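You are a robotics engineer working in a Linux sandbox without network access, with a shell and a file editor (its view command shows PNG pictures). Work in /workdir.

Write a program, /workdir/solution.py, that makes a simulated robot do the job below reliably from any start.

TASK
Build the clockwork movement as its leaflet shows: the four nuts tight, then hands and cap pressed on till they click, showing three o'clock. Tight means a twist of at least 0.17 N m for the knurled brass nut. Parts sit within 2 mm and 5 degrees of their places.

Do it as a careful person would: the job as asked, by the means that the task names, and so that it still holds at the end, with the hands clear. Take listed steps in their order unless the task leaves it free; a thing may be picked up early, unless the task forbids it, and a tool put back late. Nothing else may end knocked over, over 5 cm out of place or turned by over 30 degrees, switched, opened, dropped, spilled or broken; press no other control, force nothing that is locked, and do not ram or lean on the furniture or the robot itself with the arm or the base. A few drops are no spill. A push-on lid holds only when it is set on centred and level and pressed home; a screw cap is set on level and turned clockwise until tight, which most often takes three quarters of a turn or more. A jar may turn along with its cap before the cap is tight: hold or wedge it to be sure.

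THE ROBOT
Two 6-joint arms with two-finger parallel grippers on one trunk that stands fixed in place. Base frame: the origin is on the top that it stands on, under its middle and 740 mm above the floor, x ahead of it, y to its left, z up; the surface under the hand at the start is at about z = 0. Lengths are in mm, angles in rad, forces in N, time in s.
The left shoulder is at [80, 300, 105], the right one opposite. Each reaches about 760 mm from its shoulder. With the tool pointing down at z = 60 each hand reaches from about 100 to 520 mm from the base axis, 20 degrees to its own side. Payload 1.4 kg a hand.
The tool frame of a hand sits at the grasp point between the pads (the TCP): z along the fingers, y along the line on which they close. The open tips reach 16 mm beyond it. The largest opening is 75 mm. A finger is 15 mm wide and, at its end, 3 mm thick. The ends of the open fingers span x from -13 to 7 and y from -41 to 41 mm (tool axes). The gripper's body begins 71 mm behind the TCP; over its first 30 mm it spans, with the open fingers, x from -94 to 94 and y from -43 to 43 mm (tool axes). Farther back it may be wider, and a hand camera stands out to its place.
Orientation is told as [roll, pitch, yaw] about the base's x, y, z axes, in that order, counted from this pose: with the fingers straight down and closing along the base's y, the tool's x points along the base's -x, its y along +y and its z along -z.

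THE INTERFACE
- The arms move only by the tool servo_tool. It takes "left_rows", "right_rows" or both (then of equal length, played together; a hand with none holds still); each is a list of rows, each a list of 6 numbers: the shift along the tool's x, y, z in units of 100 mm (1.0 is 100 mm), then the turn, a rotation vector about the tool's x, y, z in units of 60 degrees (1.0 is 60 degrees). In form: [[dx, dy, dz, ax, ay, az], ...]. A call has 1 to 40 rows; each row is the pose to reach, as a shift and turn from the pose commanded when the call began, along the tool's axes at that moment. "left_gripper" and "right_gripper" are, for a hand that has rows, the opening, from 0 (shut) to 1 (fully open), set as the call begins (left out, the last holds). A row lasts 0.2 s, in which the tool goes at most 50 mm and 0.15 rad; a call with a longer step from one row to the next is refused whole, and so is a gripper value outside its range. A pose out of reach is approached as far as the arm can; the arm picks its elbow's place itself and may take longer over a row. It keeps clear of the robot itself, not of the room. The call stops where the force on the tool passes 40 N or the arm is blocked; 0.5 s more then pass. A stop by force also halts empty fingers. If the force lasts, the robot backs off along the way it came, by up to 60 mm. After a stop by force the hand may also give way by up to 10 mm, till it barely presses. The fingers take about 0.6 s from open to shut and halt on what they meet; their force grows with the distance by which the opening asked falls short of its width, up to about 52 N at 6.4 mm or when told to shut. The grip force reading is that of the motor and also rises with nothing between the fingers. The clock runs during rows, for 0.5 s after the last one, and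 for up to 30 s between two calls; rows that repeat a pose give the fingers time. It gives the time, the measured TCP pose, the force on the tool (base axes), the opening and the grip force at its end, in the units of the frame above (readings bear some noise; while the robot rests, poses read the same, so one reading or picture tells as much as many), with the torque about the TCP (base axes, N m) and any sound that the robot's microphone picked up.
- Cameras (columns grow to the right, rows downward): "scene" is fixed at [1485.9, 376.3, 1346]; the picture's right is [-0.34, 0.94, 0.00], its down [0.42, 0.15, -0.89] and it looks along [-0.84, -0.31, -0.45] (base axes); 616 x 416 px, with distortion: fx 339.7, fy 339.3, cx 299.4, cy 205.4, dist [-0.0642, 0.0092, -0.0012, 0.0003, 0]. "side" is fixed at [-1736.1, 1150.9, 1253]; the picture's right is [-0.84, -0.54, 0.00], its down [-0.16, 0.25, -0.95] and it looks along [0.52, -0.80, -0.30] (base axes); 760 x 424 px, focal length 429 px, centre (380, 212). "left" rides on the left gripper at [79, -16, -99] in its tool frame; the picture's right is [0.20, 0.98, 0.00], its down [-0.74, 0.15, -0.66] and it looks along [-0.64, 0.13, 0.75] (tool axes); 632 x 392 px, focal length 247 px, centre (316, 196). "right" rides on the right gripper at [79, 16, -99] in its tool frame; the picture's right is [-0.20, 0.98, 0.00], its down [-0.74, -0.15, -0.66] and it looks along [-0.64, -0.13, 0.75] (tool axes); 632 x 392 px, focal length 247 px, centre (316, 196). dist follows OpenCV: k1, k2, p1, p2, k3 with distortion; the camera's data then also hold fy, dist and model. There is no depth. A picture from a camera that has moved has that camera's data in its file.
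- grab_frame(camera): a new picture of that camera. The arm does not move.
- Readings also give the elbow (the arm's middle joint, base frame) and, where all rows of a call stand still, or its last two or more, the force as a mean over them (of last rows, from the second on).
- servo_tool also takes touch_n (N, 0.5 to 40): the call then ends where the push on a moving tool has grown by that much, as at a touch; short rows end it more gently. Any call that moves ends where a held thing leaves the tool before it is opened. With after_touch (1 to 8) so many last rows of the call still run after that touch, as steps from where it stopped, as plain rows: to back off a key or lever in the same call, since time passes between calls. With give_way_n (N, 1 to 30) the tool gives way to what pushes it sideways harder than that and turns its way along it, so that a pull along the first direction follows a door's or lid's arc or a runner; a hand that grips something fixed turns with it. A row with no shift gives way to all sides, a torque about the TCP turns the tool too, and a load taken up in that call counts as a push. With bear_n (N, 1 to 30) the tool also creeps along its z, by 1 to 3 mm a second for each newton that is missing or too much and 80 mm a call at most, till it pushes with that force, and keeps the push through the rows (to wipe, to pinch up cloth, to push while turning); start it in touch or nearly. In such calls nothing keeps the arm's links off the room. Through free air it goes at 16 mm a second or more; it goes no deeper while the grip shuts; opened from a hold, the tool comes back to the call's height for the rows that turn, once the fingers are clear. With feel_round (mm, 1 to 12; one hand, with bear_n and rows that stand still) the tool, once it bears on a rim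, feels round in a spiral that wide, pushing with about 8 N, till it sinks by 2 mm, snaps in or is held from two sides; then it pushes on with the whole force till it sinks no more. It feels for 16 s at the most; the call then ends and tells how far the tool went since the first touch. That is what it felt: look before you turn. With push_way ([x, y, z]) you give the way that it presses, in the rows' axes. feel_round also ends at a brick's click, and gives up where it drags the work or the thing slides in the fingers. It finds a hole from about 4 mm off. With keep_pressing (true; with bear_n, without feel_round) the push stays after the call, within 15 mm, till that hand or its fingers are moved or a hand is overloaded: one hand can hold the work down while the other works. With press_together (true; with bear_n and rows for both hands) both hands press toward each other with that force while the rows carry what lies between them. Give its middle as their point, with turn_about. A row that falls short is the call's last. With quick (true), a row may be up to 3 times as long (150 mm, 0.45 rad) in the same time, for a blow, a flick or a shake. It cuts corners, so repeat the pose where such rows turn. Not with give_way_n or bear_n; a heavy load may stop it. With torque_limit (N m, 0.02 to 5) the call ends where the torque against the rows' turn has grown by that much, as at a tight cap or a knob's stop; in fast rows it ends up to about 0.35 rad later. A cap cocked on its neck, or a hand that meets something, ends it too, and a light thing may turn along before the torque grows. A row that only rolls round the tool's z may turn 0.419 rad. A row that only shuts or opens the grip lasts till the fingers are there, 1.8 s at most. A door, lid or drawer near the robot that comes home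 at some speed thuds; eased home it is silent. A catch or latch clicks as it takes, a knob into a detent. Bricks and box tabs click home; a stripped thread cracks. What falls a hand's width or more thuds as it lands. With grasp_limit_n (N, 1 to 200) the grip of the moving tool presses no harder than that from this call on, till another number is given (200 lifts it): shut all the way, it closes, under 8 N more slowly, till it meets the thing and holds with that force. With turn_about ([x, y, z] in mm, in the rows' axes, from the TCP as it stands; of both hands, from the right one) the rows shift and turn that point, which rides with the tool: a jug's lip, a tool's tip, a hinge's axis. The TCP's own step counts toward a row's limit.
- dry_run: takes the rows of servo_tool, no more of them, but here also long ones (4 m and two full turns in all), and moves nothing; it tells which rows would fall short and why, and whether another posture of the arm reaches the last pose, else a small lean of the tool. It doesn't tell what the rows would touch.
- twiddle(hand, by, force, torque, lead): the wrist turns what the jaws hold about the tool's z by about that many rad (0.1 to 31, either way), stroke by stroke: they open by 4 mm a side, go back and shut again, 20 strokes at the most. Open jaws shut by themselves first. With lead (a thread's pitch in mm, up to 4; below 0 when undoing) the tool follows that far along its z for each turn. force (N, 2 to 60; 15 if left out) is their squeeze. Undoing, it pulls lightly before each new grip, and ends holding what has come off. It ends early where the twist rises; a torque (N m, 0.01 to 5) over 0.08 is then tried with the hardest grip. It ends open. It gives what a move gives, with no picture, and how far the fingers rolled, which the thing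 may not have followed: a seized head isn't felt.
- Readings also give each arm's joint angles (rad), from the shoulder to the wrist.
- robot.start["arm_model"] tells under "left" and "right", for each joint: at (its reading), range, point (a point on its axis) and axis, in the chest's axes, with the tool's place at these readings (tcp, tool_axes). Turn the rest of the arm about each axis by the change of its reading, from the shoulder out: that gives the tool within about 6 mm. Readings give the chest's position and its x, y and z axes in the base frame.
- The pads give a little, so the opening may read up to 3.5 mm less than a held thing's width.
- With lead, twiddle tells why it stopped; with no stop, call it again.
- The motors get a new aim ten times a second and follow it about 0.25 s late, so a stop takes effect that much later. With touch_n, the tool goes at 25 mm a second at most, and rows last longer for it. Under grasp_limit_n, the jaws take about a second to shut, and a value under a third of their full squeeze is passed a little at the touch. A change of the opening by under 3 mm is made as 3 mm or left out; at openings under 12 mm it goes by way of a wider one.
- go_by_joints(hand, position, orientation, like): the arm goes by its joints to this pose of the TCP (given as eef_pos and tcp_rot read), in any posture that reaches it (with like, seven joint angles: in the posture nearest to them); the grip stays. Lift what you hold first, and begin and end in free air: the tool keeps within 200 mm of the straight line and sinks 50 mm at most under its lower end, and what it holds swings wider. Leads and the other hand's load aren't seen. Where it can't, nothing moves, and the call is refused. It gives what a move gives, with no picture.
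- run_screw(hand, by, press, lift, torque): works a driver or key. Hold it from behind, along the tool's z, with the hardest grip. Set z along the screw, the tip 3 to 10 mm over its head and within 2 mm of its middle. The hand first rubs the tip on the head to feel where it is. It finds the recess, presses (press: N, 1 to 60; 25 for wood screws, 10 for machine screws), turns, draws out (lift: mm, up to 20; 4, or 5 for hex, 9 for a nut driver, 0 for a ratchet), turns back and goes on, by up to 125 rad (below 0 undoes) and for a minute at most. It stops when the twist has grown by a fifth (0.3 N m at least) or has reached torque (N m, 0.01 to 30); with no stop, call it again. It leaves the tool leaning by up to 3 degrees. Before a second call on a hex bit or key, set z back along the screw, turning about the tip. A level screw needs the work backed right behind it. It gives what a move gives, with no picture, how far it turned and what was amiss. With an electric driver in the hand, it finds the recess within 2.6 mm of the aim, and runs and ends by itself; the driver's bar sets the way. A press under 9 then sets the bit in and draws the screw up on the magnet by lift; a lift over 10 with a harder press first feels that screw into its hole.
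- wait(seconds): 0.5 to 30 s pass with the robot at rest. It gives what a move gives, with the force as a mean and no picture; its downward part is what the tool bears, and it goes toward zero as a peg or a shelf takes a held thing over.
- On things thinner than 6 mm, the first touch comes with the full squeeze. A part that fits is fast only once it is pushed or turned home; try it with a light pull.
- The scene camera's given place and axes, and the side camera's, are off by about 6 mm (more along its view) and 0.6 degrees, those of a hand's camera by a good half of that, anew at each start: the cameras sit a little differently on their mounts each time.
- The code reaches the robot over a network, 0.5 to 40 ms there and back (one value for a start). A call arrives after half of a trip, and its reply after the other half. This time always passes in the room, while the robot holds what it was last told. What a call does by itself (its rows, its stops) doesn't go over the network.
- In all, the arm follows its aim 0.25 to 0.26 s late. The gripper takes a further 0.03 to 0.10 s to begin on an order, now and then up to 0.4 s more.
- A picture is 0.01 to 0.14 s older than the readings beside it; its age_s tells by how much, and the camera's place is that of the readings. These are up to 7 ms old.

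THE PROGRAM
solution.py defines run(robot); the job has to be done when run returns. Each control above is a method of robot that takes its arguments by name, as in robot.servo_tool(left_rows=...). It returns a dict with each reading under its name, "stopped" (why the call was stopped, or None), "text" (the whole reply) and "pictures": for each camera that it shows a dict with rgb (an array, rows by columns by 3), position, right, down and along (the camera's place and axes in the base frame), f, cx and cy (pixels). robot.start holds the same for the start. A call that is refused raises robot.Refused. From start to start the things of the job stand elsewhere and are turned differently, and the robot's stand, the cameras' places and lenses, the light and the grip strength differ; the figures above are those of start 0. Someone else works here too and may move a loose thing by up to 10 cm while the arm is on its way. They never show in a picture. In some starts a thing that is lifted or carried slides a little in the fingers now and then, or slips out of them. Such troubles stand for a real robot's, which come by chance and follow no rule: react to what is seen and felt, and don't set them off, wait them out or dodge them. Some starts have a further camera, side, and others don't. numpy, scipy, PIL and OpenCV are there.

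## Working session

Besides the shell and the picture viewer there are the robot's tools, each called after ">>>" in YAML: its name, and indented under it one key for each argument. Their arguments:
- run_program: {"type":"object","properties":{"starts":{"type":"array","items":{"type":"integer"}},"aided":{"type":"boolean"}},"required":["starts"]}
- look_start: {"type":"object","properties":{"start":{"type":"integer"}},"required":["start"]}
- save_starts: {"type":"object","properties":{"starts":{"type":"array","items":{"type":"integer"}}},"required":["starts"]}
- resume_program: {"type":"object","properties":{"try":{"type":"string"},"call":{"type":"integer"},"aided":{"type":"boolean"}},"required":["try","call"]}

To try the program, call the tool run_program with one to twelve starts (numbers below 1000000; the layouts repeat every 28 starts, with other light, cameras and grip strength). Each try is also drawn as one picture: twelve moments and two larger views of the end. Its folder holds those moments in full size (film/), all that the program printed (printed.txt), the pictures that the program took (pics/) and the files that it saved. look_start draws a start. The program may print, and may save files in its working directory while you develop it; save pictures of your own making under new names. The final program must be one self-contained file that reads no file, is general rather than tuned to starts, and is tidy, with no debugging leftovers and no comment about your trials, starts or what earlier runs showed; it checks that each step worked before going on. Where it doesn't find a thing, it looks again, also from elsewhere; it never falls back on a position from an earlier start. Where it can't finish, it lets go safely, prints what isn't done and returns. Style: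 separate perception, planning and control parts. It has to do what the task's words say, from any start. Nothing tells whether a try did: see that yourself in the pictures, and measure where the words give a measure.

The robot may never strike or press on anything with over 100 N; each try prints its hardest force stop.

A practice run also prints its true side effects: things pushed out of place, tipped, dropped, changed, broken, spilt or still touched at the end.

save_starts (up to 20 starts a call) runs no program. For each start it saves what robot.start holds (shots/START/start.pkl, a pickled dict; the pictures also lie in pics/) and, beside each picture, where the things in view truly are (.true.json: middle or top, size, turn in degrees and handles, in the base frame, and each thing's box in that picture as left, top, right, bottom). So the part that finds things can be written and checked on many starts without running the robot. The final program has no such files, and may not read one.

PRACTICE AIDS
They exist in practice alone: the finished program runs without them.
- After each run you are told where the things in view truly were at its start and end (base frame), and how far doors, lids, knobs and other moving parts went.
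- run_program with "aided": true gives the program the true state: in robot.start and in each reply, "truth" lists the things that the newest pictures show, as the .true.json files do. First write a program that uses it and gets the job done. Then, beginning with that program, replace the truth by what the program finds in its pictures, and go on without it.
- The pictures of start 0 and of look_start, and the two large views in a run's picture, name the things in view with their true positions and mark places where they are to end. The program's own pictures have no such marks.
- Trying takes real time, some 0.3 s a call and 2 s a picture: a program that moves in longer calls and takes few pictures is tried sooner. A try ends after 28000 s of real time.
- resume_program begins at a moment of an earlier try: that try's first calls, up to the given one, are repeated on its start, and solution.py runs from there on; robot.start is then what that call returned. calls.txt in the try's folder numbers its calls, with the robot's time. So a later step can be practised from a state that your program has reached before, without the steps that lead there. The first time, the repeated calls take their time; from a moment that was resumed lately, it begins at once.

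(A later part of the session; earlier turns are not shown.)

```bash
cd /workdir/dev; cat src/00_head* src/10_shape* src/15_parts*
```

```text
"""Builds the clockwork movement with two soft arms and their hand cameras.

Perception fits edge models of the parts to the hand cameras' pictures and, from the
same fits, learns how far each arm truly is from its readings. Planning picks grips
and paths that the arms can reach. Control moves in closed loop and seats each part
by feel. Lengths are in mm, angles in rad, forces in N; poses are 4 x 4 matrices.
"""
from collections import Counter
from contextlib import suppress
from dataclasses import dataclass, field, replace
from functools import lru_cache
from itertools import islice

import cv2
import numpy as np
from scipy.spatial import ConvexHull
from scipy.spatial.transform import Rotation

# =============================================================================
# Geometry
# =============================================================================

X, Y, Z = np.eye(3)
TOOL_DOWN = np.diag([-1.0, 1.0, -1.0])


def unit(v):
    return v / np.maximum(np.linalg.norm(v, axis=-1, keepdims=True), 1e-12)


def skew(v):
    return np.array([[0, -v[2], v[1]], [v[2], 0, -v[0]], [-v[1], v[0], 0]])


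def turn(rotvec):
    angle = np.linalg.norm(rotvec)
    k = skew(rotvec / max(angle, 1e-12))
    return np.eye(3) + np.sin(angle) * k + (1 - np.cos(angle)) * k @ k


def rotvec(matrix):
    return cv2.Rodrigues(np.ascontiguousarray(matrix))[0].ravel()


def wrap(angle, period=2 * np.pi):
    return (angle + period / 2) % period - period / 2


def pose(position=(0, 0, 0), rotation=np.eye(3)):
    result = np.eye(4)
    result[:3, :3], result[:3, 3] = rotation, position
    return result


def flat(x, y, z, yaw=0.0):
    return pose((x, y, z), turn(Z * yaw))


def inverse(frame):
    return pose(-frame[:3, :3].T @ frame[:3, 3], frame[:3, :3].T)


def carry(frame, points):
    return np.asarray(points, float) @ frame[:3, :3].T + frame[:3, 3]


def nudged(frame, twist):
    """The pose shifted by twist[:3] and turned about its own origin by twist[3:]."""
    return pose(frame[:3, 3] + twist[:3], turn(twist[3:]) @ frame[:3, :3])


def shifted(frame, shift):
    return pose(frame[:3, 3] + shift, frame[:3, :3])


def twist_between(start, end):
    return np.r_[end[:3, 3] - start[:3, 3], rotvec(end[:3, :3] @ start[:3, :3].T)]


def yaw_of(frame):
    return np.arctan2(frame[1, 0] - frame[0, 1], frame[0, 0] + frame[1, 1])


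def tilt_of(frame):
    return np.arccos(np.clip(frame[..., 2, 2], -1, 1))


def spread(shift, angle):
    """Covariance of a twist from its standard deviations (one or three of each)."""
    return np.diag(np.r_[np.broadcast_to(shift, 3), np.broadcast_to(angle, 3)] ** 2)


# =============================================================================
# Perception: shapes of the parts
# =============================================================================

class Shape:
    """A part as sampled edges, upright round rods and solids that hide what is behind."""

    def __init__(self, step=3.0):
        self.step = step
        self.edges = np.zeros((0, 12))   # point, tangent, normals of the two faces
        self.rods = np.zeros((0, 5))     # x, y, z, radius, slope of the radius
        self.drums = np.zeros((0, 5))    # x, y, radius, foot, top
        self.blocks = np.zeros((0, 7))   # x, y, half length, half width, yaw, foot, top

    def add_edges(self, points, tangents, face_a, face_b):
        columns = np.broadcast_arrays(points, tangents, face_a, face_b)
        self.edges = np.r_[self.edges, np.concatenate(columns, axis=1)]

    def line(self, start, end, face_a, face_b):
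        start, end = np.array(start, float), np.array(end, float)
        count = max(1, round(np.linalg.norm(end - start) / self.step))
        share = (np.arange(count)[:, None] + 0.5) / count
        self.add_edges(start + (end - start) * share, unit(end - start), face_a, face_b)

    def outline(self, corners, top=None, foot=None):
        """Upper and lower edges of a polygon: anticlockwise for a body, else a hole."""
        for a, b in zip(corners, [*corners[1:], corners[0]]):
            outward = unit(np.array([b[1] - a[1], a[0] - b[0], 0.0]))
            for z, face in ((top, Z), (foot, -Z)):
                if z is not None:
                    self.line((*a, z), (*b, z), outward, face)

    def circle(self, radius, z, face=Z, at=(0, 0), hole=False):
        count = max(12, round(2 * np.pi * radius / self.step))
        angles = np.arange(count) * 2 * np.pi / count
        radial = np.c_[np.cos(angles), np.sin(angles), np.zeros(count)]
        self.add_edges(np.r_[at, z] + radius * radial, np.cross(Z, radial),
                       face if hole else radial, face)

    def rod(self, profile, at=(0, 0)):
        """Sides of a turned piece, given as (z, radius) from its foot upwards."""
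        for (z0, r0), (z1, r1) in zip(profile, profile[1:]):
            count = max(2, round((z1 - z0) / self.step))
            share = (np.arange(count) + 0.5) / count
            rows = np.broadcast_arrays(*at, z0 + (z1 - z0) * share, r0 + (r1 - r0) * share,
                                       (r1 - r0) / (z1 - z0))
            self.rods = np.r_[self.rods, np.transpose(rows)]
            self.drum((r0 + r1) / 2, z0, z1, at)

    def cylinder(self, radius, foot, top, at=(0, 0), bore=None):
        self.rod([(foot, radius), (top, radius)], at)
        self.circle(radius, top, Z, at)
        self.circle(radius, foot, -Z, at)
        if bore:
            self.circle(bore, top, Z, at, hole=True)
            self.circle(bore + 1.4, foot, -Z, at, hole=True)

    def drum(self, radius, foot, top, at=(0, 0)):
        self.drums = np.r_[self.drums, [[*at, radius, foot, top]]]

    def block(self, half, foot, top, at=(0, 0), yaw=0.0):
        self.blocks = np.r_[self.blocks, [[*at, *half, yaw, foot, top]]]

    def bar(self, start, end, width, foot, top):
        start, end = np.array(start, float), np.array(end, float)
        way = end - start
        self.block((np.linalg.norm(way) / 2, width / 2), foot, top, (start + end) / 2,
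                   np.arctan2(way[1], way[0]))

    def ring(self, inner, outer, foot, top, pieces=16):
        middle = (inner + outer) / 2
        for k in range(pieces):
            angles = (k + np.array([-0.05, 1.05])) * 2 * np.pi / pieces
            self.bar(*polar(middle, angles), outer - inner - 0.6, foot, top)

    def distance(self, points):
        """From each point (in the part's frame) to the nearest solid; below 0 inside."""
        points, drums, blocks = points[..., None, :], self.drums, self.blocks

        def gap(*sides):
            sides = np.array(sides)
            return np.linalg.norm(np.maximum(sides, 0), axis=0) + np.minimum(sides.max(0), 0)

        z = points[..., 2]
        to_drums = gap(np.linalg.norm(points[..., :2] - drums[:, :2], axis=-1) - drums[:, 2],
                       np.maximum(drums[:, 3] - z, z - drums[:, 4]))
        dx, dy = points[..., 0] - blocks[:, 0], points[..., 1] - blocks[:, 1]
        cos, sin = np.cos(blocks[:, 4]), np.sin(blocks[:, 4])
        to_blocks = gap(np.abs(dx * cos + dy * sin) - blocks[:, 2],
                        np.abs(dy * cos - dx * sin) - blocks[:, 3],
                        np.maximum(blocks[:, 5] - z, z - blocks[:, 6]))
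        return np.concatenate([to_drums, to_blocks], axis=-1).min(-1)

    def contours(self, eye):
        """Points and tangents of the edges that face an eye (in the part's frame)."""
        sight = unit(eye - self.edges[:, :3])
        facing = np.maximum((sight * self.edges[:, 6:9]).sum(1),
                            (sight * self.edges[:, 9:]).sum(1)) > 0.05
        points, tangents = [self.edges[facing, :3]], [self.edges[facing, 3:6]]
        offset = eye - self.rods[:, :3]
        radius, slope = self.rods[:, 3], self.rods[:, 4]
        cosine = (radius + slope * offset[:, 2]) / (np.hypot(offset[:, 0], offset[:, 1]) + 1e-9)
        seen = np.abs(cosine) < 0.95
        for side in (-1, 1):
            angle = np.arctan2(offset[seen, 1], offset[seen, 0]) + side * np.arccos(cosine[seen])
            radial = np.c_[np.cos(angle), np.sin(angle), np.zeros(len(angle))]
            points.append(self.rods[seen, :3] + radius[seen, None] * radial)
            tangents.append(unit(Z + slope[seen, None] * radial))
        return np.concatenate(points), np.concatenate(tangents)

    def hides(self, points, eye, grow):
        """Which points (in the part's frame) lie behind its solids, grown by so much."""
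        way = (eye - points)[:, None, :] + 1e-9
        start = points[:, None, :]

        def slab(origin, speed, low, high):
            a, b = (low - grow - origin) / speed, (high + grow - origin) / speed
            return np.minimum(a, b), np.maximum(a, b)

        enter, leave = slab(start[..., 2], way[..., 2], self.drums[:, 3], self.drums[:, 4])
        offset, level = start[..., :2] - self.drums[:, :2], way[..., :2]
        nearest = -(offset * level).sum(-1) / (level ** 2).sum(-1)
        enter, leave = np.maximum(enter, 0), np.minimum(leave, 1)
        closest = offset + np.clip(nearest, enter, leave)[..., None] * level
        hidden = ((enter < leave) & (np.linalg.norm(closest, axis=-1) < self.drums[:, 2] + grow))
        blocks = self.blocks
        enter, leave = slab(start[..., 2], way[..., 2], blocks[:, 5], blocks[:, 6])
        offset = start[..., :2] - blocks[:, :2]
        for half, yaw in ((blocks[:, 2], blocks[:, 4]), (blocks[:, 3], blocks[:, 4] + np.pi / 2)):
            axis = np.c_[np.cos(yaw), np.sin(yaw)]
            near, far = slab((offset * axis).sum(-1), (level * axis).sum(-1), -half, half)
            enter, leave = np.maximum(enter, near), np.minimum(leave, far)
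        return hidden.any(1) | (np.maximum(enter, 0) < np.minimum(leave, 1)).any(1)


def rectangle(half_x, half_y, at=(0, 0)):
    return [(at[0] + sx * half_x, at[1] + sy * half_y)
            for sx, sy in ((1, 1), (-1, 1), (-1, -1), (1, -1))]


def polar(radius, angle):
    return radius * np.stack([np.cos(angle), np.sin(angle)], axis=-1)
# =============================================================================
# Perception: the kit and the gripper
# =============================================================================

# Each part's frame lies under its middle hole as it is to be fitted: x toward XII, z up.
# Heights of places are counted from the table.

PLATE_TOP, PIN_TOP, ARBOR_TOP = 21.0, 74.0, 118.0
PILLAR_TOP, STUD_TOP, FRAME_THICKNESS = 76.3, 93.0, 3.0
PINS = {"great wheel": (-48.8, 0), "minute wheel": (0, 0), "small wheel": (27.7, 27.25),
        "escape wheel": (48, 0), "anchor": (82, 0)}
STUDS = rectangle(80, 52)
TUBE_RADIUS, TUBE_LENGTH = 6.3, 54.0


def back_plate_shape():
    shape = Shape(5.0)
    shape.outline(rectangle(108, 78), foot=0.5)
    shape.outline(rectangle(107, 76.6), top=17.5)
    shape.outline(rectangle(96, 65), top=PLATE_TOP)
    shape.block((108, 78), 0, 16.5)
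    shape.block((96, 65), 10, PLATE_TOP)
    shape.step = 3.5
    for at in PINS.values():
        top = ARBOR_TOP if at == (0, 0) else PIN_TOP
        shape.rod([(PLATE_TOP + 1, 2.4), (top - 4, 2.4), (top - 1, 1.5)], at)
    for at in STUDS:
        shape.rod([(PLATE_TOP, 7.8), (39.6, 4.1), (48.3, 6.9), (60.9, 4.2), (PILLAR_TOP, 8)], at)
        shape.circle(7.8, PLATE_TOP, -Z, at)
        shape.circle(8, PILLAR_TOP, Z, at)
        shape.cylinder(2.6, PILLAR_TOP, STUD_TOP, at)
    return shape


def tube_shape(bare_from, bare_to):
    """The steel tube of a wheel or the anchor, covered between these heights."""
    shape = Shape(2.0)
    shape.rod([(0, TUBE_RADIUS), (bare_to, TUBE_RADIUS)])
    shape.rod([(bare_from, TUBE_RADIUS), (TUBE_LENGTH - 0.5, TUBE_RADIUS)])
    shape.circle(TUBE_RADIUS, 0, -Z)
    shape.circle(TUBE_RADIUS - 0.2, TUBE_LENGTH)
    shape.circle(2.45, TUBE_LENGTH, hole=True)
    shape.drum(TUBE_RADIUS, 0, TUBE_LENGTH)
    return shape


def wheel_shape(spokes, inner, outer, top, barrel=0.0):
    shape = tube_shape(top + 4, max(top - 16, 2))
    collar, half_spoke = 9.5, 2.1
    shape.circle(collar, top + 0.9)
    shape.drum(collar, top - 3, top + 1)
    shape.drum(barrel, 0, top - 4)
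    shape.ring(inner, outer, top - 3, top)
    shape.step = 3.0
    shape.circle(outer, top)
    shape.circle(outer, top - 3, -Z, hole=True)
    if barrel:
        shape.circle(barrel, 0, -Z, hole=True)
    for first in np.arange(spokes) * 2 * np.pi / spokes - np.pi / 2:
        def arc(radius, count):
            inset = np.arcsin(half_spoke / radius)
            return polar(radius, first + np.linspace(inset, 2 * np.pi / spokes - inset, count))
        window = [arc(collar, 2)[0], *arc(inner, 8), arc(collar, 2)[1]]
        for a, b in zip(window, window[1:]):
            shape.line((*a, top), (*b, top), Z, Z)
            shape.line((*a, top - 3), (*b, top - 3), -Z, -Z)
        shape.bar(polar(8, first), polar(inner, first), 2 * half_spoke, top - 3, top)
    return shape


def anchor_shape():
    foot, top = 32.5, 36.9
    shape = tube_shape(top, foot)
    arm = [(2, 6.9), (-9.1, 28), (-23.6, 25.6), (-29.6, 21.2), (-12.7, 22.7), (-3.6, 5.5)]
    for side in (1, -1):
        shape.outline([(x, side * y) for x, y in arm][::side], top, foot)
        shape.bar((-0.5, side * 5), (-10.5, side * 25.3), 4.8, foot, top)
        shape.bar((-10.5, side * 25.3), (-26, side * 23), 4, foot, top)
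    return shape


def front_plate_shape():
    shape, top = Shape(4.5), FRAME_THICKNESS
    for side in (1, -1):
        shape.outline(rectangle(89, 8, (0, side * 52)), top, 0)
        shape.block((89, 8), 0, top, (0, side * 52))
        shape.block((7, 44), 0, top, (side * 80, 0))
        for z, face in ((top, Z), (0, -Z)):
            shape.line((side * 87, -44, z), (side * 87, 44, z), X * side, face)
            for half in (1, -1):
                shape.line((side * 73, half * 5, z), (side * 73, half * 44, z), -X * side, face)
                shape.line((side * 6, half * 9, z), (side * 6, half * 44, z), X * side, face)
                shape.line((side * 9, half * 5, z), (side * 73, half * 5, z), Y * half, face)
        shape.rod([(top, 2), (10, 2)], (0, side * 52))
    shape.block((73, 5), 0, top)
    shape.block((6, 44), 0, top)
    for at in STUDS:
        shape.circle(3.3, top, Z, at, hole=True)
    shape.step = 2.5
    shape.cylinder(10.2, top, 13.8, bore=2.55)
    return shape


def dial_shape():
    inner, outer, foot, top = 41.6, 62.0, 8.5, 11.0
    shape = Shape(5.0)
    shape.circle(outer, top)
    shape.circle(outer, foot, -Z)
    shape.circle(inner, top, hole=True)
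    shape.ring(inner, outer, foot, top, pieces=20)
    shape.step = 1.2
    for side in (1, -1):
        shape.line((62.5, side * 7.4, 10.6), (71, side * 0.8, 10.6), Z, Z)
        shape.drum(5.4, 0, foot, (0, side * 52))
        shape.drum(3.5, 0, foot, (side * 52, 0))
    return shape


def hand_shape(hub, neck, widest, half_width, length):
    shape, level = Shape(1.5), 2.0
    shape.cylinder(hub, 0, 8, bore=2.25)
    side = [(hub, 1.6), (neck, 1.7), (widest, half_width), (length, 0.2)]
    for a, b in zip(side, side[1:]):
        for sign in (1, -1):
            shape.line((a[0], sign * a[1], level), (b[0], sign * b[1], level), Z, -Z)
    shape.bar((0, 0), (length - 3, 0), 3.2, level - 1, level)
    shape.bar((widest - 2, 0), (widest + 4, 0), 1.4 * half_width, level - 1, level)
    return shape


def nut_shape():
    shape = Shape(1.5)
    shape.cylinder(12.1, 3.2, 13, bore=2.9)
    shape.cylinder(7.9, 0, 3.2, bore=2.9)
    return shape


def cap_shape():
    shape = Shape(1.2)
    shape.rod([(0, 6.75), (8.8, 6.75), (10.1, 6.45), (11.4, 4.0), (12.1, 0.5)])
    shape.circle(6.75, 0, -Z)
    shape.circle(3.7, 0, -Z, hole=True)
    shape.circle(6.45, 10.1)
    return shape


@dataclass(eq=False)
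class Kind:
    name: str
    shape: Shape
    colour: str
    face: float          # height of the face by which it is found
    rest: float          # height at which it waits
    symmetry: int        # like positions in a turn; 0 for a round part

    def __post_init__(self):
        self.skin = self.shape.edges[::max(1, len(self.shape.edges) // 70), :3]
        self.radius = np.linalg.norm(self.shape.edges[:, :2], axis=1).max()
        self.height = max(self.shape.drums[:, 4].max(), self.shape.edges[:, 2].max())
        self.middle, self.bulk = self.skin.mean(0), np.hypot(self.radius, self.height)
        balls = np.r_[self.shape.rods[:, :4], self.shape.edges[:, :4] * [1, 1, 1, 0]]
        self.balls = balls[np.unique(np.rint(balls / 3.5), axis=0, return_index=True)[1]]


BACK_PLATE = Kind("back plate", back_plate_shape(), "brass", PLATE_TOP, 0, 1)
WHEELS = [Kind("great wheel", wheel_shape(6, 35, 40.2, 15, barrel=19), "brass", 15, 10, 6),
          Kind("minute wheel", wheel_shape(5, 25, 30.2, 22), "brass", 22, 10, 5),
          Kind("small wheel", wheel_shape(4, 20, 25.2, 29), "brass", 29, 10, 4),
          Kind("escape wheel", wheel_shape(3, 14, 17.6, 36), "brass", 36, 10, 3)]
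ANCHOR = Kind("anchor", anchor_shape(), "blue", 36.9, 10, 1)
FRONT_PLATE = Kind("front plate", front_plate_shape(), "brass", FRAME_THICKNESS, 14, 2)
DIAL = Kind("dial", dial_shape(), "white", 11, 0, 1)
NUT = Kind("nut", nut_shape(), "brass", 13, 0, 0)
HOUR_HAND = Kind("hour hand", hand_shape(7.8, 26, 30, 5.8, 41.3), "blue", 2, 0, 1)
MINUTE_HAND = Kind("minute hand", hand_shape(6.8, 43.5, 47, 3.1, 58.5), "blue", 2, 0, 1)
CAP = Kind("cap", cap_shape(), "brass", 10, 0, 0)
TRAIN, CLOCK_HANDS = [*WHEELS, ANCHOR], [MINUTE_HAND, HOUR_HAND]
SMALL_PARTS = [*CLOCK_HANDS, NUT, NUT, NUT, NUT, CAP]
KIT = [BACK_PLATE, FRONT_PLATE, DIAL, *TRAIN, *SMALL_PARTS]
LOOKALIKES = {HOUR_HAND: MINUTE_HAND, MINUTE_HAND: HOUR_HAND, CAP: NUT, NUT: CAP}

# The gripper in its tool frame. A finger's sections, from the tip: z, x of the side
# toward the camera, x of the far side, and y of its two faces from half the opening.
FINGER = [(14.3, 6.2, -5.6, 0.0, 2.5),
          (-12.5, 6.2, -29.0, 0.6, 7.3),
          (-48.0, 6.2, -61.0, 3.0, 22.1)]
FULL_OPENING, TIP = 75.0, 15.5


def finger_corners(opening, side):
    """Per section: the inner and outer corner toward the camera, then the far ones."""
    return np.array([[(x, side * (opening / 2 + y), z)
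                      for x, y in ((near, inner), (near, outer), (far, inner + 3), (far, inner))]
                     for z, near, far, inner, outer in FINGER])


def open_fingers_shape(opening):
    shape = Shape(2.0)
    for side in (1, -1):
        tip, knee, root = finger_corners(opening, side)
        for a, b in ((tip[0], tip[1]), (tip[0], tip[3]), (tip[1], knee[1]), (tip[3], knee[3]),
                     (knee[1], root[1]), (knee[3], (knee[3] + root[3]) / 2)):
            shape.line(a, b, X, X)
    return shape


def gripper_hulls(opening):
    """Convex pieces of the gripper that its own camera sees."""
    hulls = [np.array([(x, y, z) for x in (-40, 14) for z in (-56, -95)
                       for y in np.array([-1, 1]) * max(opening / 2 + 26, 33)])]
    for side in (1, -1):
        tip, knee, root = finger_corners(opening, side)
        hulls += [np.r_[tip, knee], np.r_[knee, root], np.r_[root, root + (0, side * 3, -14)]]
    return hulls
```

```bash
cd /workdir/dev; cat src/20_fit* src/30_arm* src/35_world*
```

```text
# =============================================================================
# Perception: fitting a shape to a picture
# =============================================================================

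ORIENTATIONS = 8


class Picture:
    """A hand camera's picture with its colour edges, sorted by their direction."""

    def __init__(self, data):
        self.focal, self.centre = data["f"], np.array([data["cx"], data["cy"]]) - 0.5
        self.rgb = np.ascontiguousarray(data["rgb"][..., :3])
        if "dist" in data:
            def lens(focal_y):
                return np.array([[self.focal, 0, self.centre[0]],
                                 [0, focal_y, self.centre[1]], [0, 0, 1]])
            self.rgb = cv2.undistort(self.rgb, lens(data["fy"]), np.array(data["dist"]),
                                     None, lens(self.focal))
        self.height, self.width = self.rgb.shape[:2]
        self.lab = cv2.cvtColor(self.rgb.astype(np.float32) / 255, cv2.COLOR_RGB2LAB)
        smooth = cv2.GaussianBlur(self.lab * np.float32([1, 1.2, 1.2]), (0, 0), 0.6)
        self.slope_x = cv2.Scharr(smooth, cv2.CV_32F, 1, 0) / 32
        self.slope_y = cv2.Scharr(smooth, cv2.CV_32F, 0, 1) / 32
        self.blind = np.zeros((self.height, self.width), np.uint8)
        self.evidence_maps = {}

    def project(self, points):
        depth = np.maximum(points[..., 2:], 1.0)
        return points[..., :2] / depth * self.focal + self.centre

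    def sees(self, pixels, margin=4):
        column, row = np.moveaxis(np.rint(pixels).astype(int), -1, 0)
        inside = ((column >= margin) & (column < self.width - margin)
                  & (row >= margin) & (row < self.height - margin))
        return inside & (self.blind[row * inside, column * inside] == 0)

    def read(self, image, pixels):
        grid = np.asarray(pixels, np.float32)
        values = cv2.remap(image, grid.reshape(len(grid), -1, 2), None, cv2.INTER_CUBIC,
                           borderMode=cv2.BORDER_REPLICATE)
        return values.reshape(grid.shape[:-1] + image.shape[2:])

    @staticmethod
    def edge_strength(slope_x, slope_y, nx, ny):
        """Colour change across an edge, less part of the change along it."""
        across = np.linalg.norm(slope_x * nx + slope_y * ny, axis=-1)
        along = np.linalg.norm(slope_y * nx - slope_x * ny, axis=-1)
        return np.maximum(across - 0.8 * along, 0)

    def evidence(self, pixels, normals, blur):
        """How well edges with these normals are borne out within about `blur` pixels."""
        if blur not in self.evidence_maps:
            maps = []
            for angle in np.arange(ORIENTATIONS) * np.pi / ORIENTATIONS:
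                strength = self.edge_strength(self.slope_x, self.slope_y,
                                              np.float32(np.cos(angle)), np.float32(np.sin(angle)))
                level = strength ** 2 / (strength ** 2 + 9)
                size = 2 * (blur // 2) + 1
                level = cv2.dilate(level, np.ones((size, size)))
                maps.append(cv2.GaussianBlur(level, (0, 0), 0.6 * blur))
            maps = np.array(maps)
            maps -= 0.5 * maps.mean(0)
            self.evidence_maps[blur] = maps
        angle = np.arctan2(normals[..., 1], normals[..., 0])
        layer = np.rint(angle * ORIENTATIONS / np.pi).astype(int) % ORIENTATIONS
        column, row = np.moveaxis(np.rint(pixels).astype(int), -1, 0)
        return self.evidence_maps[blur][layer, row.clip(0, self.height - 1),
                                        column.clip(0, self.width - 1)]

    def edges_near(self, pixels, normals, reach):
        """Offsets along the normals, and strengths, of the edges near some pixels."""
        offsets = np.arange(-reach, reach + 0.1, 0.5)
        grid = pixels[:, None] + offsets[:, None] * normals[:, None]
        sideways = (normals[:, ::-1] * [-1, 1])[:, None]
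        slopes = [sum(self.read(image, grid + k * sideways) for k in (-1, 0, 1)) / 3
                  for image in (self.slope_x, self.slope_y)]
        strength = self.edge_strength(*slopes, normals[:, :1, None], normals[:, 1:, None])
        before, here, after = strength[:, :-2], strength[:, 1:-1], strength[:, 2:]
        peak = (here > before) & (here >= after)
        fine = 0.25 * (after - before) / np.maximum(2 * here - before - after, 1e-6)
        return offsets[1:-1] + fine * peak, peak * here ** 2 / (here ** 2 + 4)


@dataclass
class Outline:
    """The visible edge points of a shape at one pose, as a picture shows them."""
    pixels: np.ndarray
    normals: np.ndarray
    motion: np.ndarray   # change of each pixel with the shape's twist


@dataclass
class Fit:
    """A shape's fitted pose, and its twist from the expected one as the filter takes it."""
    frame: np.ndarray
    information: np.ndarray
    pull: np.ndarray     # information times twist
    support: float       # share of the visible edge points that the picture bears out
    count: int

    def blur(self, noise):
        damping = np.linalg.inv(np.eye(6) + self.information @ noise)
        self.information, self.pull = damping @ self.information, damping @ self.pull

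    def surprise(self, doubt):
        """The squared distance from the expectation, in standard deviations."""
        information = self.information + np.linalg.inv(spread(30, 0.3))
        twist = np.linalg.solve(information, self.pull)
        return twist @ np.linalg.solve(np.eye(6) + information @ doubt, self.pull)


def visible_points(picture, camera, shape, frame, others):
    eye = carry(inverse(frame), camera[:3, 3])
    local, tangents = shape.contours(eye)
    points, tangents = carry(frame, local), tangents @ frame[:3, :3].T
    seen = carry(inverse(camera), points)
    keep = (seen[:, 2] > 25) & picture.sees(picture.project(seen))
    keep[keep] = ~shape.hides(local[keep], eye, -0.6)
    for other, other_frame in others:
        back = inverse(other_frame)
        keep[keep] = ~other.hides(carry(back, points[keep]), carry(back, camera[:3, 3]), -0.1)
    return points[keep], tangents[keep]


def trace(picture, camera, shape, frame, others=()):
    points, tangents = visible_points(picture, camera, shape, frame, others)
    seen = carry(inverse(camera), points)
    lens = np.zeros((len(seen), 2, 3))
    lens[:, 0, 0] = lens[:, 1, 1] = 1
    lens[:, :, 2] = -seen[:, :2] / seen[:, 2:]
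    lens = (lens * picture.focal / seen[:, 2:, None]) @ camera[:3, :3].T
    along = unit(np.einsum("nij,nj->ni", lens, tangents))
    swing = np.cross((points - frame[:3, 3])[:, None], lens)
    return Outline(picture.project(seen), along[:, ::-1] * [1, -1],
                   np.concatenate([lens, swing], axis=2))


def rough_twist(picture, outline, covariance, reach):
    """The twist under the prior that best lays an outline on edges, by random search."""
    rng = np.random.default_rng(0)
    some = rng.permutation(len(outline.pixels))[:260]
    pixels, normals, motion = outline.pixels[some], outline.normals[some], outline.motion[some]
    gram = np.einsum("nij,nik->jk", motion, motion) / len(some)
    prior = np.linalg.inv(covariance)
    scatter = np.linalg.inv(prior + gram / reach ** 2)
    best = np.zeros((1, 6))
    while True:
        size = np.sqrt(np.trace(gram @ scatter))
        blur = 1 if size < 3.5 else 2 if size < 7 else 4
        draws = rng.standard_normal((900, 6)) @ np.linalg.cholesky(scatter).T
        twists = np.r_[best, best[np.arange(900) % len(best)] + draws]
        moved = pixels + np.einsum("nij,kj->kni", motion, twists)
        score = 60 * picture.evidence(moved, normals, blur).mean(1)
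        score -= 0.5 * np.einsum("ki,ij,kj->k", twists, prior, twists)
        best = twists[np.argsort(-score)[:12]]
        if size < 1.5:
            return best[0]
        scatter = np.linalg.inv(2 * np.linalg.inv(scatter) + 2 * gram / size ** 2)


def fit_shape(picture, camera, shape, frame, covariance, others=(), reach=10.0):
    """Refines a shape's pose, known to this covariance, on a picture's edges."""
    outline = trace(picture, camera, shape, frame, others)
    if len(outline.pixels) < 10:
        return Fit(frame, np.zeros((6, 6)), np.zeros(6), 0.0, 0)
    prior = np.linalg.inv(covariance)
    fitted = nudged(frame, rough_twist(picture, outline, covariance, reach))
    for blur in (1.5, 1.0, 0.7, 0.6):
        outline = trace(picture, camera, shape, fitted, others)
        count = len(outline.pixels)
        if count < 10:
            return Fit(frame, np.zeros((6, 6)), np.zeros(6), 0.0, 0)
        offsets, strengths = picture.edges_near(outline.pixels, outline.normals, 2 + 1.5 * blur)
        slope = np.einsum("ni,nij->nj", outline.normals, outline.motion)
        trust = 1 / (0.4 ** 2 * (1 + count / 40))
        drift, step = twist_between(frame, fitted), np.zeros(6)
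        for _ in range(6):
            match = strengths * np.exp(-0.5 * ((offsets - (slope @ step)[:, None]) / blur) ** 2)
            total = match.sum(1)
            weight = trust * total / (total + 0.25)
            target = (match * offsets).sum(1) / (total + 1e-9)
            information = slope.T @ (weight[:, None] * slope)
            pull = slope.T @ (weight * target) + information @ drift
            step = np.linalg.solve(information + prior, pull) - drift
        fitted = nudged(fitted, step)
    return Fit(fitted, information, pull, float(match.max(1).mean()), count)


def colour_map(picture, colour):
    """How much each pixel looks like brass, blued steel or white enamel, from 0 to 1."""
    rgb = picture.rgb.astype(np.float32) + 4
    red, green, blue = np.moveaxis(rgb / rgb.sum(-1, keepdims=True), -1, 0)
    if colour == "brass":
        return np.clip((green - blue - 0.11) / 0.14, 0, 1)
    if colour == "blue":
        return np.clip((blue - red + 0.08) / 0.3, 0, 1)
    return np.clip(rgb.min(-1) / 90 - 0.9, 0, 1)


def rays(picture, camera, frame, angles, radii, height):
    """The pixels of points at these angles and radii round a part's axis."""
    level = radii[:, None] * polar(1, angles)[..., None, :]
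    points = np.concatenate([level, np.full(level.shape[:-1] + (1,), height)], -1)
    return picture.project(carry(inverse(camera) @ frame, points)).clip(-9, 9999)


def pointer_colour(picture, camera, frame, kind, angles):
    """For a clock hand at each angle: the shares of its pointer that are blue and in view."""
    pixels = rays(picture, camera, frame, angles, np.linspace(12, kind.radius - 6, 14), kind.face)
    seen = picture.sees(pixels)
    return (picture.read(colour_map(picture, "blue"), pixels) * seen).mean(-1), seen.mean(-1)


def angles_of_pointer(picture, camera, frame, kind):
    """The turns from its assumed way at which a clock hand's pointer may be seen."""
    angles = np.radians(np.arange(0, 360, 2))
    blue, _ = pointer_colour(picture, camera, frame, kind, angles)
    return {angles[k] for k in (0, blue.argmax()) if blue[k] > 0.2}


def lacks_pointer(picture, camera, frame, kind):
    blue, seen = pointer_colour(picture, camera, frame, kind, np.radians([-3, 0, 3]))
    return seen.min() > 0.3 and (blue / seen).max() < 0.15


def dial_face(picture, camera, frame, angles):
    """The colours of the band of numerals at these angles, and whether they are in view."""
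    pixels = rays(picture, camera, frame, angles, np.linspace(46.5, 54.5, 9), DIAL.face)
    return picture.read(picture.lab, pixels).mean(-2), picture.sees(pixels).all(-1)


def angle_of_twelve(picture, camera, frame):
    """Where the dial's red numeral lies from its assumed place, or None."""
    angles = np.radians(np.arange(-180, 180, 2))
    colours, seen = dial_face(picture, camera, frame, angles)
    if seen.sum() < 40:
        return None
    redness = (colours[:, 1] - np.median(colours[seen, 1])) * seen
    redness = sum(np.roll(redness, k) for k in range(-2, 3)) / 5
    return angles[redness.argmax()] if redness.max() > 6 else None


def turn_of_numerals(picture, camera, frame):
    """The dial's small turn from its assumed yaw, and from how many numerals."""
    window, offset, count = np.radians(np.arange(-10, 10.1, 0.5)), 0.0, 0
    for _ in range(3):
        angles = offset + np.arange(12)[:, None] * np.pi / 6 + window
        colours, seen = dial_face(picture, camera, frame, angles)
        light = colours[seen.all(1), :, 0]
        paper = np.linspace(light[:, :5].max(1), light[:, -5:].max(1), len(window), axis=1)
        ink = np.maximum(paper - light - 1.5, 0)
        ink = ink[ink.max(1, initial=0) > 3]
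        count = len(ink)
        if count < 3:
            return 0.0, 0
        offset += np.median(ink @ window / ink.sum(1))
    return offset, count


# =============================================================================
# The arms' linkage
# =============================================================================

class Linkage:
    """An arm as the robot's own model gives it. Works on many postures at once."""

    TURNING = [0, 1, 3, 4, 5, 6]
    MASSES = np.array([1.3, 0.9, 0.46, 0.35, 0.7])
    STRAIGHT_ELBOW = 0.42    # near it, the elbow's travel adds little reach and counts less
    WORTH = np.array([1, 1, 1 / 3, 1, 1, 1])

    def __init__(self, start, side):
        model, chest = start["arm_model"][side], np.array(start["chest position"])
        self.at = np.array(model["at"])[self.TURNING]
        self.low, self.high = np.array(model["range"])[self.TURNING].T
        self.low[2] = max(self.low[2], self.STRAIGHT_ELBOW)
        self.points = np.array(model["point"])[self.TURNING] + chest
        self.axes = unit(np.array(model["axis"])[self.TURNING])
        axes = Rotation.from_matrix(np.transpose(model["tool_axes"])).as_matrix()
        self.tool = pose(np.array(model["tcp"]) + chest, axes)
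        self.base = self.points[0, :2]

    def chain(self, joints):
        """The tool's pose, and a point on and the direction of each joint's axis."""
        angles = (np.asarray(joints) - self.at)[..., None, None]
        frame = np.broadcast_to(np.eye(4), angles.shape[:-3] + (4, 4))
        points, axes = [], []
        for k, (point, axis) in enumerate(zip(self.points, self.axes)):
            points.append(frame[..., :3, :3] @ point + frame[..., :3, 3])
            axes.append(frame[..., :3, :3] @ axis)
            cross, angle = skew(axis), angles[..., k, :, :]
            change = np.sin(angle) * cross + (1 - np.cos(angle)) * (cross @ cross)
            step = np.zeros(frame.shape)
            step[..., :3, :3], step[..., :3, 3] = change, -change @ point
            frame = frame + frame @ step
        return frame @ self.tool, np.stack(points, -2), np.stack(axes, -2)

    def tool_at(self, joints):
        return self.chain(joints)[0]

    def motion(self, joints):
        """The tool's pose and its twist per unit of each joint (in columns)."""
        tool, points, axes = self.chain(joints)
        swing = np.cross(axes, tool[..., None, :3, 3] - points)
        return tool, np.swapaxes(np.concatenate([swing, axes], -1), -1, -2)

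    def solve(self, targets, seed=None, bias=0.0):
        """Joints for these tool poses and how far, biased or not, they are inside their ranges."""
        targets = np.asarray(targets)
        joints = np.array(np.broadcast_to(self.guess(targets) if seed is None else seed,
                                          targets.shape[:-2] + (6,)))
        scale = np.array([300.0] * 3 + [1.0] * 3)
        for _ in range(25):
            tool, motion = self.motion(joints)
            twist = np.cross(tool[..., :3, :3], targets[..., :3, :3], axis=-2).sum(-1) / 2
            error = np.concatenate([targets[..., :3, 3] - tool[..., :3, 3], twist], -1) / scale
            if np.abs(error).max() < 1e-6:
                break
            motion = motion / scale[:, None]
            back = np.swapaxes(motion, -1, -2)
            damped = back @ motion + 1e-4 * np.eye(6)
            step = np.linalg.solve(damped, back @ error[..., None])[..., 0]
            joints += step * np.minimum(1, 0.4 / (np.abs(step).max(-1, keepdims=True) + 1e-12))
        margin = np.minimum((joints - self.low + np.minimum(bias, 0)) * self.WORTH,
                            self.high - joints - np.maximum(bias, 0)).min(-1)
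        return joints, np.where(np.abs(error).max(-1) < 1e-3, margin, -1.0)

    def guess(self, targets):
        offset = targets[..., :2, 3] - self.base
        bearing = np.arctan2(offset[..., 1], offset[..., 0])
        heading = np.arctan2(-targets[..., 0, 1], targets[..., 1, 1])
        joints = np.zeros(targets.shape[:-2] + (6,)) + (0, 0.3, 1.5, 1.1, np.pi / 2, 0)
        joints[..., 0] = bearing * self.axes[0, 2]
        joints[..., 5] = wrap(heading - bearing) * np.sign(self.axes[5, 2])
        return joints

    def loads(self, joints):
        """Rough torques (N m) of the arm's own weight on its joints."""
        tool, points, axes = self.chain(joints)
        middles = np.r_[(points[1:4] + points[2:5]) / 2, [points[5], carry(tool, (8, 0, -90))]]
        weights = -9.81e-3 * self.MASSES[:, None] * Z
        return np.r_[0, [np.cross(middles[k - 1:] - points[k], weights[k - 1:]).sum(0) @ axes[k]
                         for k in range(1, 6)]]
# =============================================================================
# Perception: one estimate of the arms' errors and the parts' poses (a Kalman filter)
# =============================================================================

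def transport(origin, point):
    """Turns a twist about one point into the same twist about another."""
    matrix = np.eye(6)
    matrix[:3, 3:] = -skew(point - origin)
    return matrix


def axes_of(frame):
    return np.kron(np.eye(2), frame[:3, :3])


class Belief:
    """The joint covariance of all that is estimated; each owner has a slice of it."""

    def __init__(self):
        self.covariance = np.zeros((0, 0))
        self.owners = []

    def enrol(self, owner, covariance):
        size = len(self.covariance)
        owner.slot = slice(size, size + len(covariance))
        self.covariance = np.pad(self.covariance, (0, len(covariance)))
        self.covariance[owner.slot, owner.slot] = covariance
        self.owners.append(owner)

    def blank(self):
        return np.zeros((6, len(self.covariance)))

    def doubt(self, slopes):
        return slopes @ self.covariance @ slopes.T

    def redefine(self, slot, slopes, noise):
        """The errors in a slot become this mix of the present errors, plus noise."""
        rows, own = slopes @ self.covariance, self.doubt(slopes) + noise
        self.covariance[slot], self.covariance[:, slot] = rows, rows.T
        self.covariance[slot, slot] = own

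    def loosen(self, owner, noise):
        self.covariance[owner.slot, owner.slot] += noise

    def learn(self, slopes, information, pull):
        """Takes in a measured twist, given as its information and information * twist."""
        reach = self.covariance @ slopes.T
        gain = reach @ np.linalg.inv(np.eye(6) + information @ slopes @ reach)
        change = gain @ pull
        self.covariance -= gain @ information @ reach.T
        self.covariance = (self.covariance + self.covariance.T) / 2
        for owner in self.owners:
            owner.correct(change[owner.slot])
        return change


class Tool:
    """Where a tool truly is. Each joint has an offset, sags under load and wanders."""

    OFFSET = np.full(6, 0.03)
    SAG = np.radians([0, 0.04, 0.06, 0.4, 0.75, 0.3])
    SAG_DOUBT = np.radians([0.001, 0.04, 0.04, 0.25, 0.4, 0.5])
    WANDER = np.array([1.6, 1.2, 1.4, 2.0, 2.0, 2.5]) * 1e-3
    parent = None

    def __init__(self, belief, linkage):
        self.belief, self.linkage = belief, linkage
        self.errors = np.r_[np.zeros(6), self.SAG, np.zeros(6)]
        self.joints = linkage.at.copy()
        self.loads = linkage.loads(self.joints)
        belief.enrol(self, np.diag(np.r_[self.OFFSET, self.SAG_DOUBT, self.WANDER] ** 2))

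    def correct(self, change):
        self.errors += change

    def deviation(self, loads):
        return self.errors[:6] + self.errors[6:12] * loads + self.errors[12:]

    def follow(self, joints):
        """Takes a new reading; the wander is forgotten with the way that was gone."""
        kept = np.exp(-0.02 - np.linalg.norm(joints - self.joints) / 0.6)
        self.joints, self.loads = joints, self.linkage.loads(joints)
        slot, slopes = slice(self.slot.stop - 6, self.slot.stop), self.belief.blank()
        slopes[:, slot] = kept * np.eye(6)
        self.errors[12:] *= kept
        self.belief.redefine(slot, slopes, np.diag((1 - kept ** 2) * self.WANDER ** 2))

    def true_joints(self):
        return self.joints + self.deviation(self.loads)

    def as_read(self, true_joints):
        return true_joints - self.deviation(self.linkage.loads(true_joints))

    @property
    def frame(self):
        return self.linkage.tool_at(self.true_joints())

    def slopes(self):
        motion, slopes = self.linkage.motion(self.true_joints())[1], self.belief.blank()
        slopes[:, self.slot] = np.c_[motion, motion * self.loads, motion]
        return slopes


class Body:
    """A part or a camera: on the table (no parent), on a tool or on another part."""

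    def __init__(self, belief, kind, local, covariance, parent=None):
        self.belief, self.kind, self.local, self.parent = belief, kind, local, parent
        self.sightings, self.losses = 0, 0
        self.upset = False   # whether it may lie in any attitude
        belief.enrol(self, covariance)

    def correct(self, change):
        self.local = nudged(self.local, change)

    @property
    def frame(self):
        return self.parent.frame @ self.local if self.parent else self.local

    @property
    def missing(self):
        return self.upset or not self.sightings

    @property
    def toppled(self):
        return tilt_of(self.frame) > 0.3

    def slopes(self):
        if self.parent is None:
            slopes = self.belief.blank()
            slopes[:, self.slot] = np.eye(6)
            return slopes
        base = self.parent.frame
        slopes = transport(base[:3, 3], (base @ self.local)[:3, 3]) @ self.parent.slopes()
        slopes[:, self.slot] += axes_of(base)
        return slopes

    def hand_over(self, parent, noise):
        """From now on it moves with another parent; the noise is in the room's axes."""
        frame, slopes, axes = self.frame, self.slopes(), np.eye(6)
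        if parent:
            slopes, axes = relative_slopes(self, parent), axes_of(parent.frame).T
        self.parent, self.local = parent, inverse(parent.frame) @ frame if parent else frame
        self.belief.redefine(self.slot, axes @ slopes, axes @ noise @ axes.T)

    def reset(self, parent, local, covariance):
        self.parent, self.local = parent, local
        self.belief.redefine(self.slot, self.belief.blank(), covariance)

    def state(self):
        return self.parent, self.local, self.belief.covariance.copy()

    def restore(self, state):
        self.parent, self.local, self.belief.covariance = state

    def loosen(self, noise):
        axes = axes_of(self.parent.frame).T if self.parent else np.eye(6)
        self.belief.loosen(self, axes @ noise @ axes.T)


def relative_slopes(body, other):
    """How the errors move a body as seen from another."""
    return body.slopes() - transport(other.frame[:3, 3], body.frame[:3, 3]) @ other.slopes()
```

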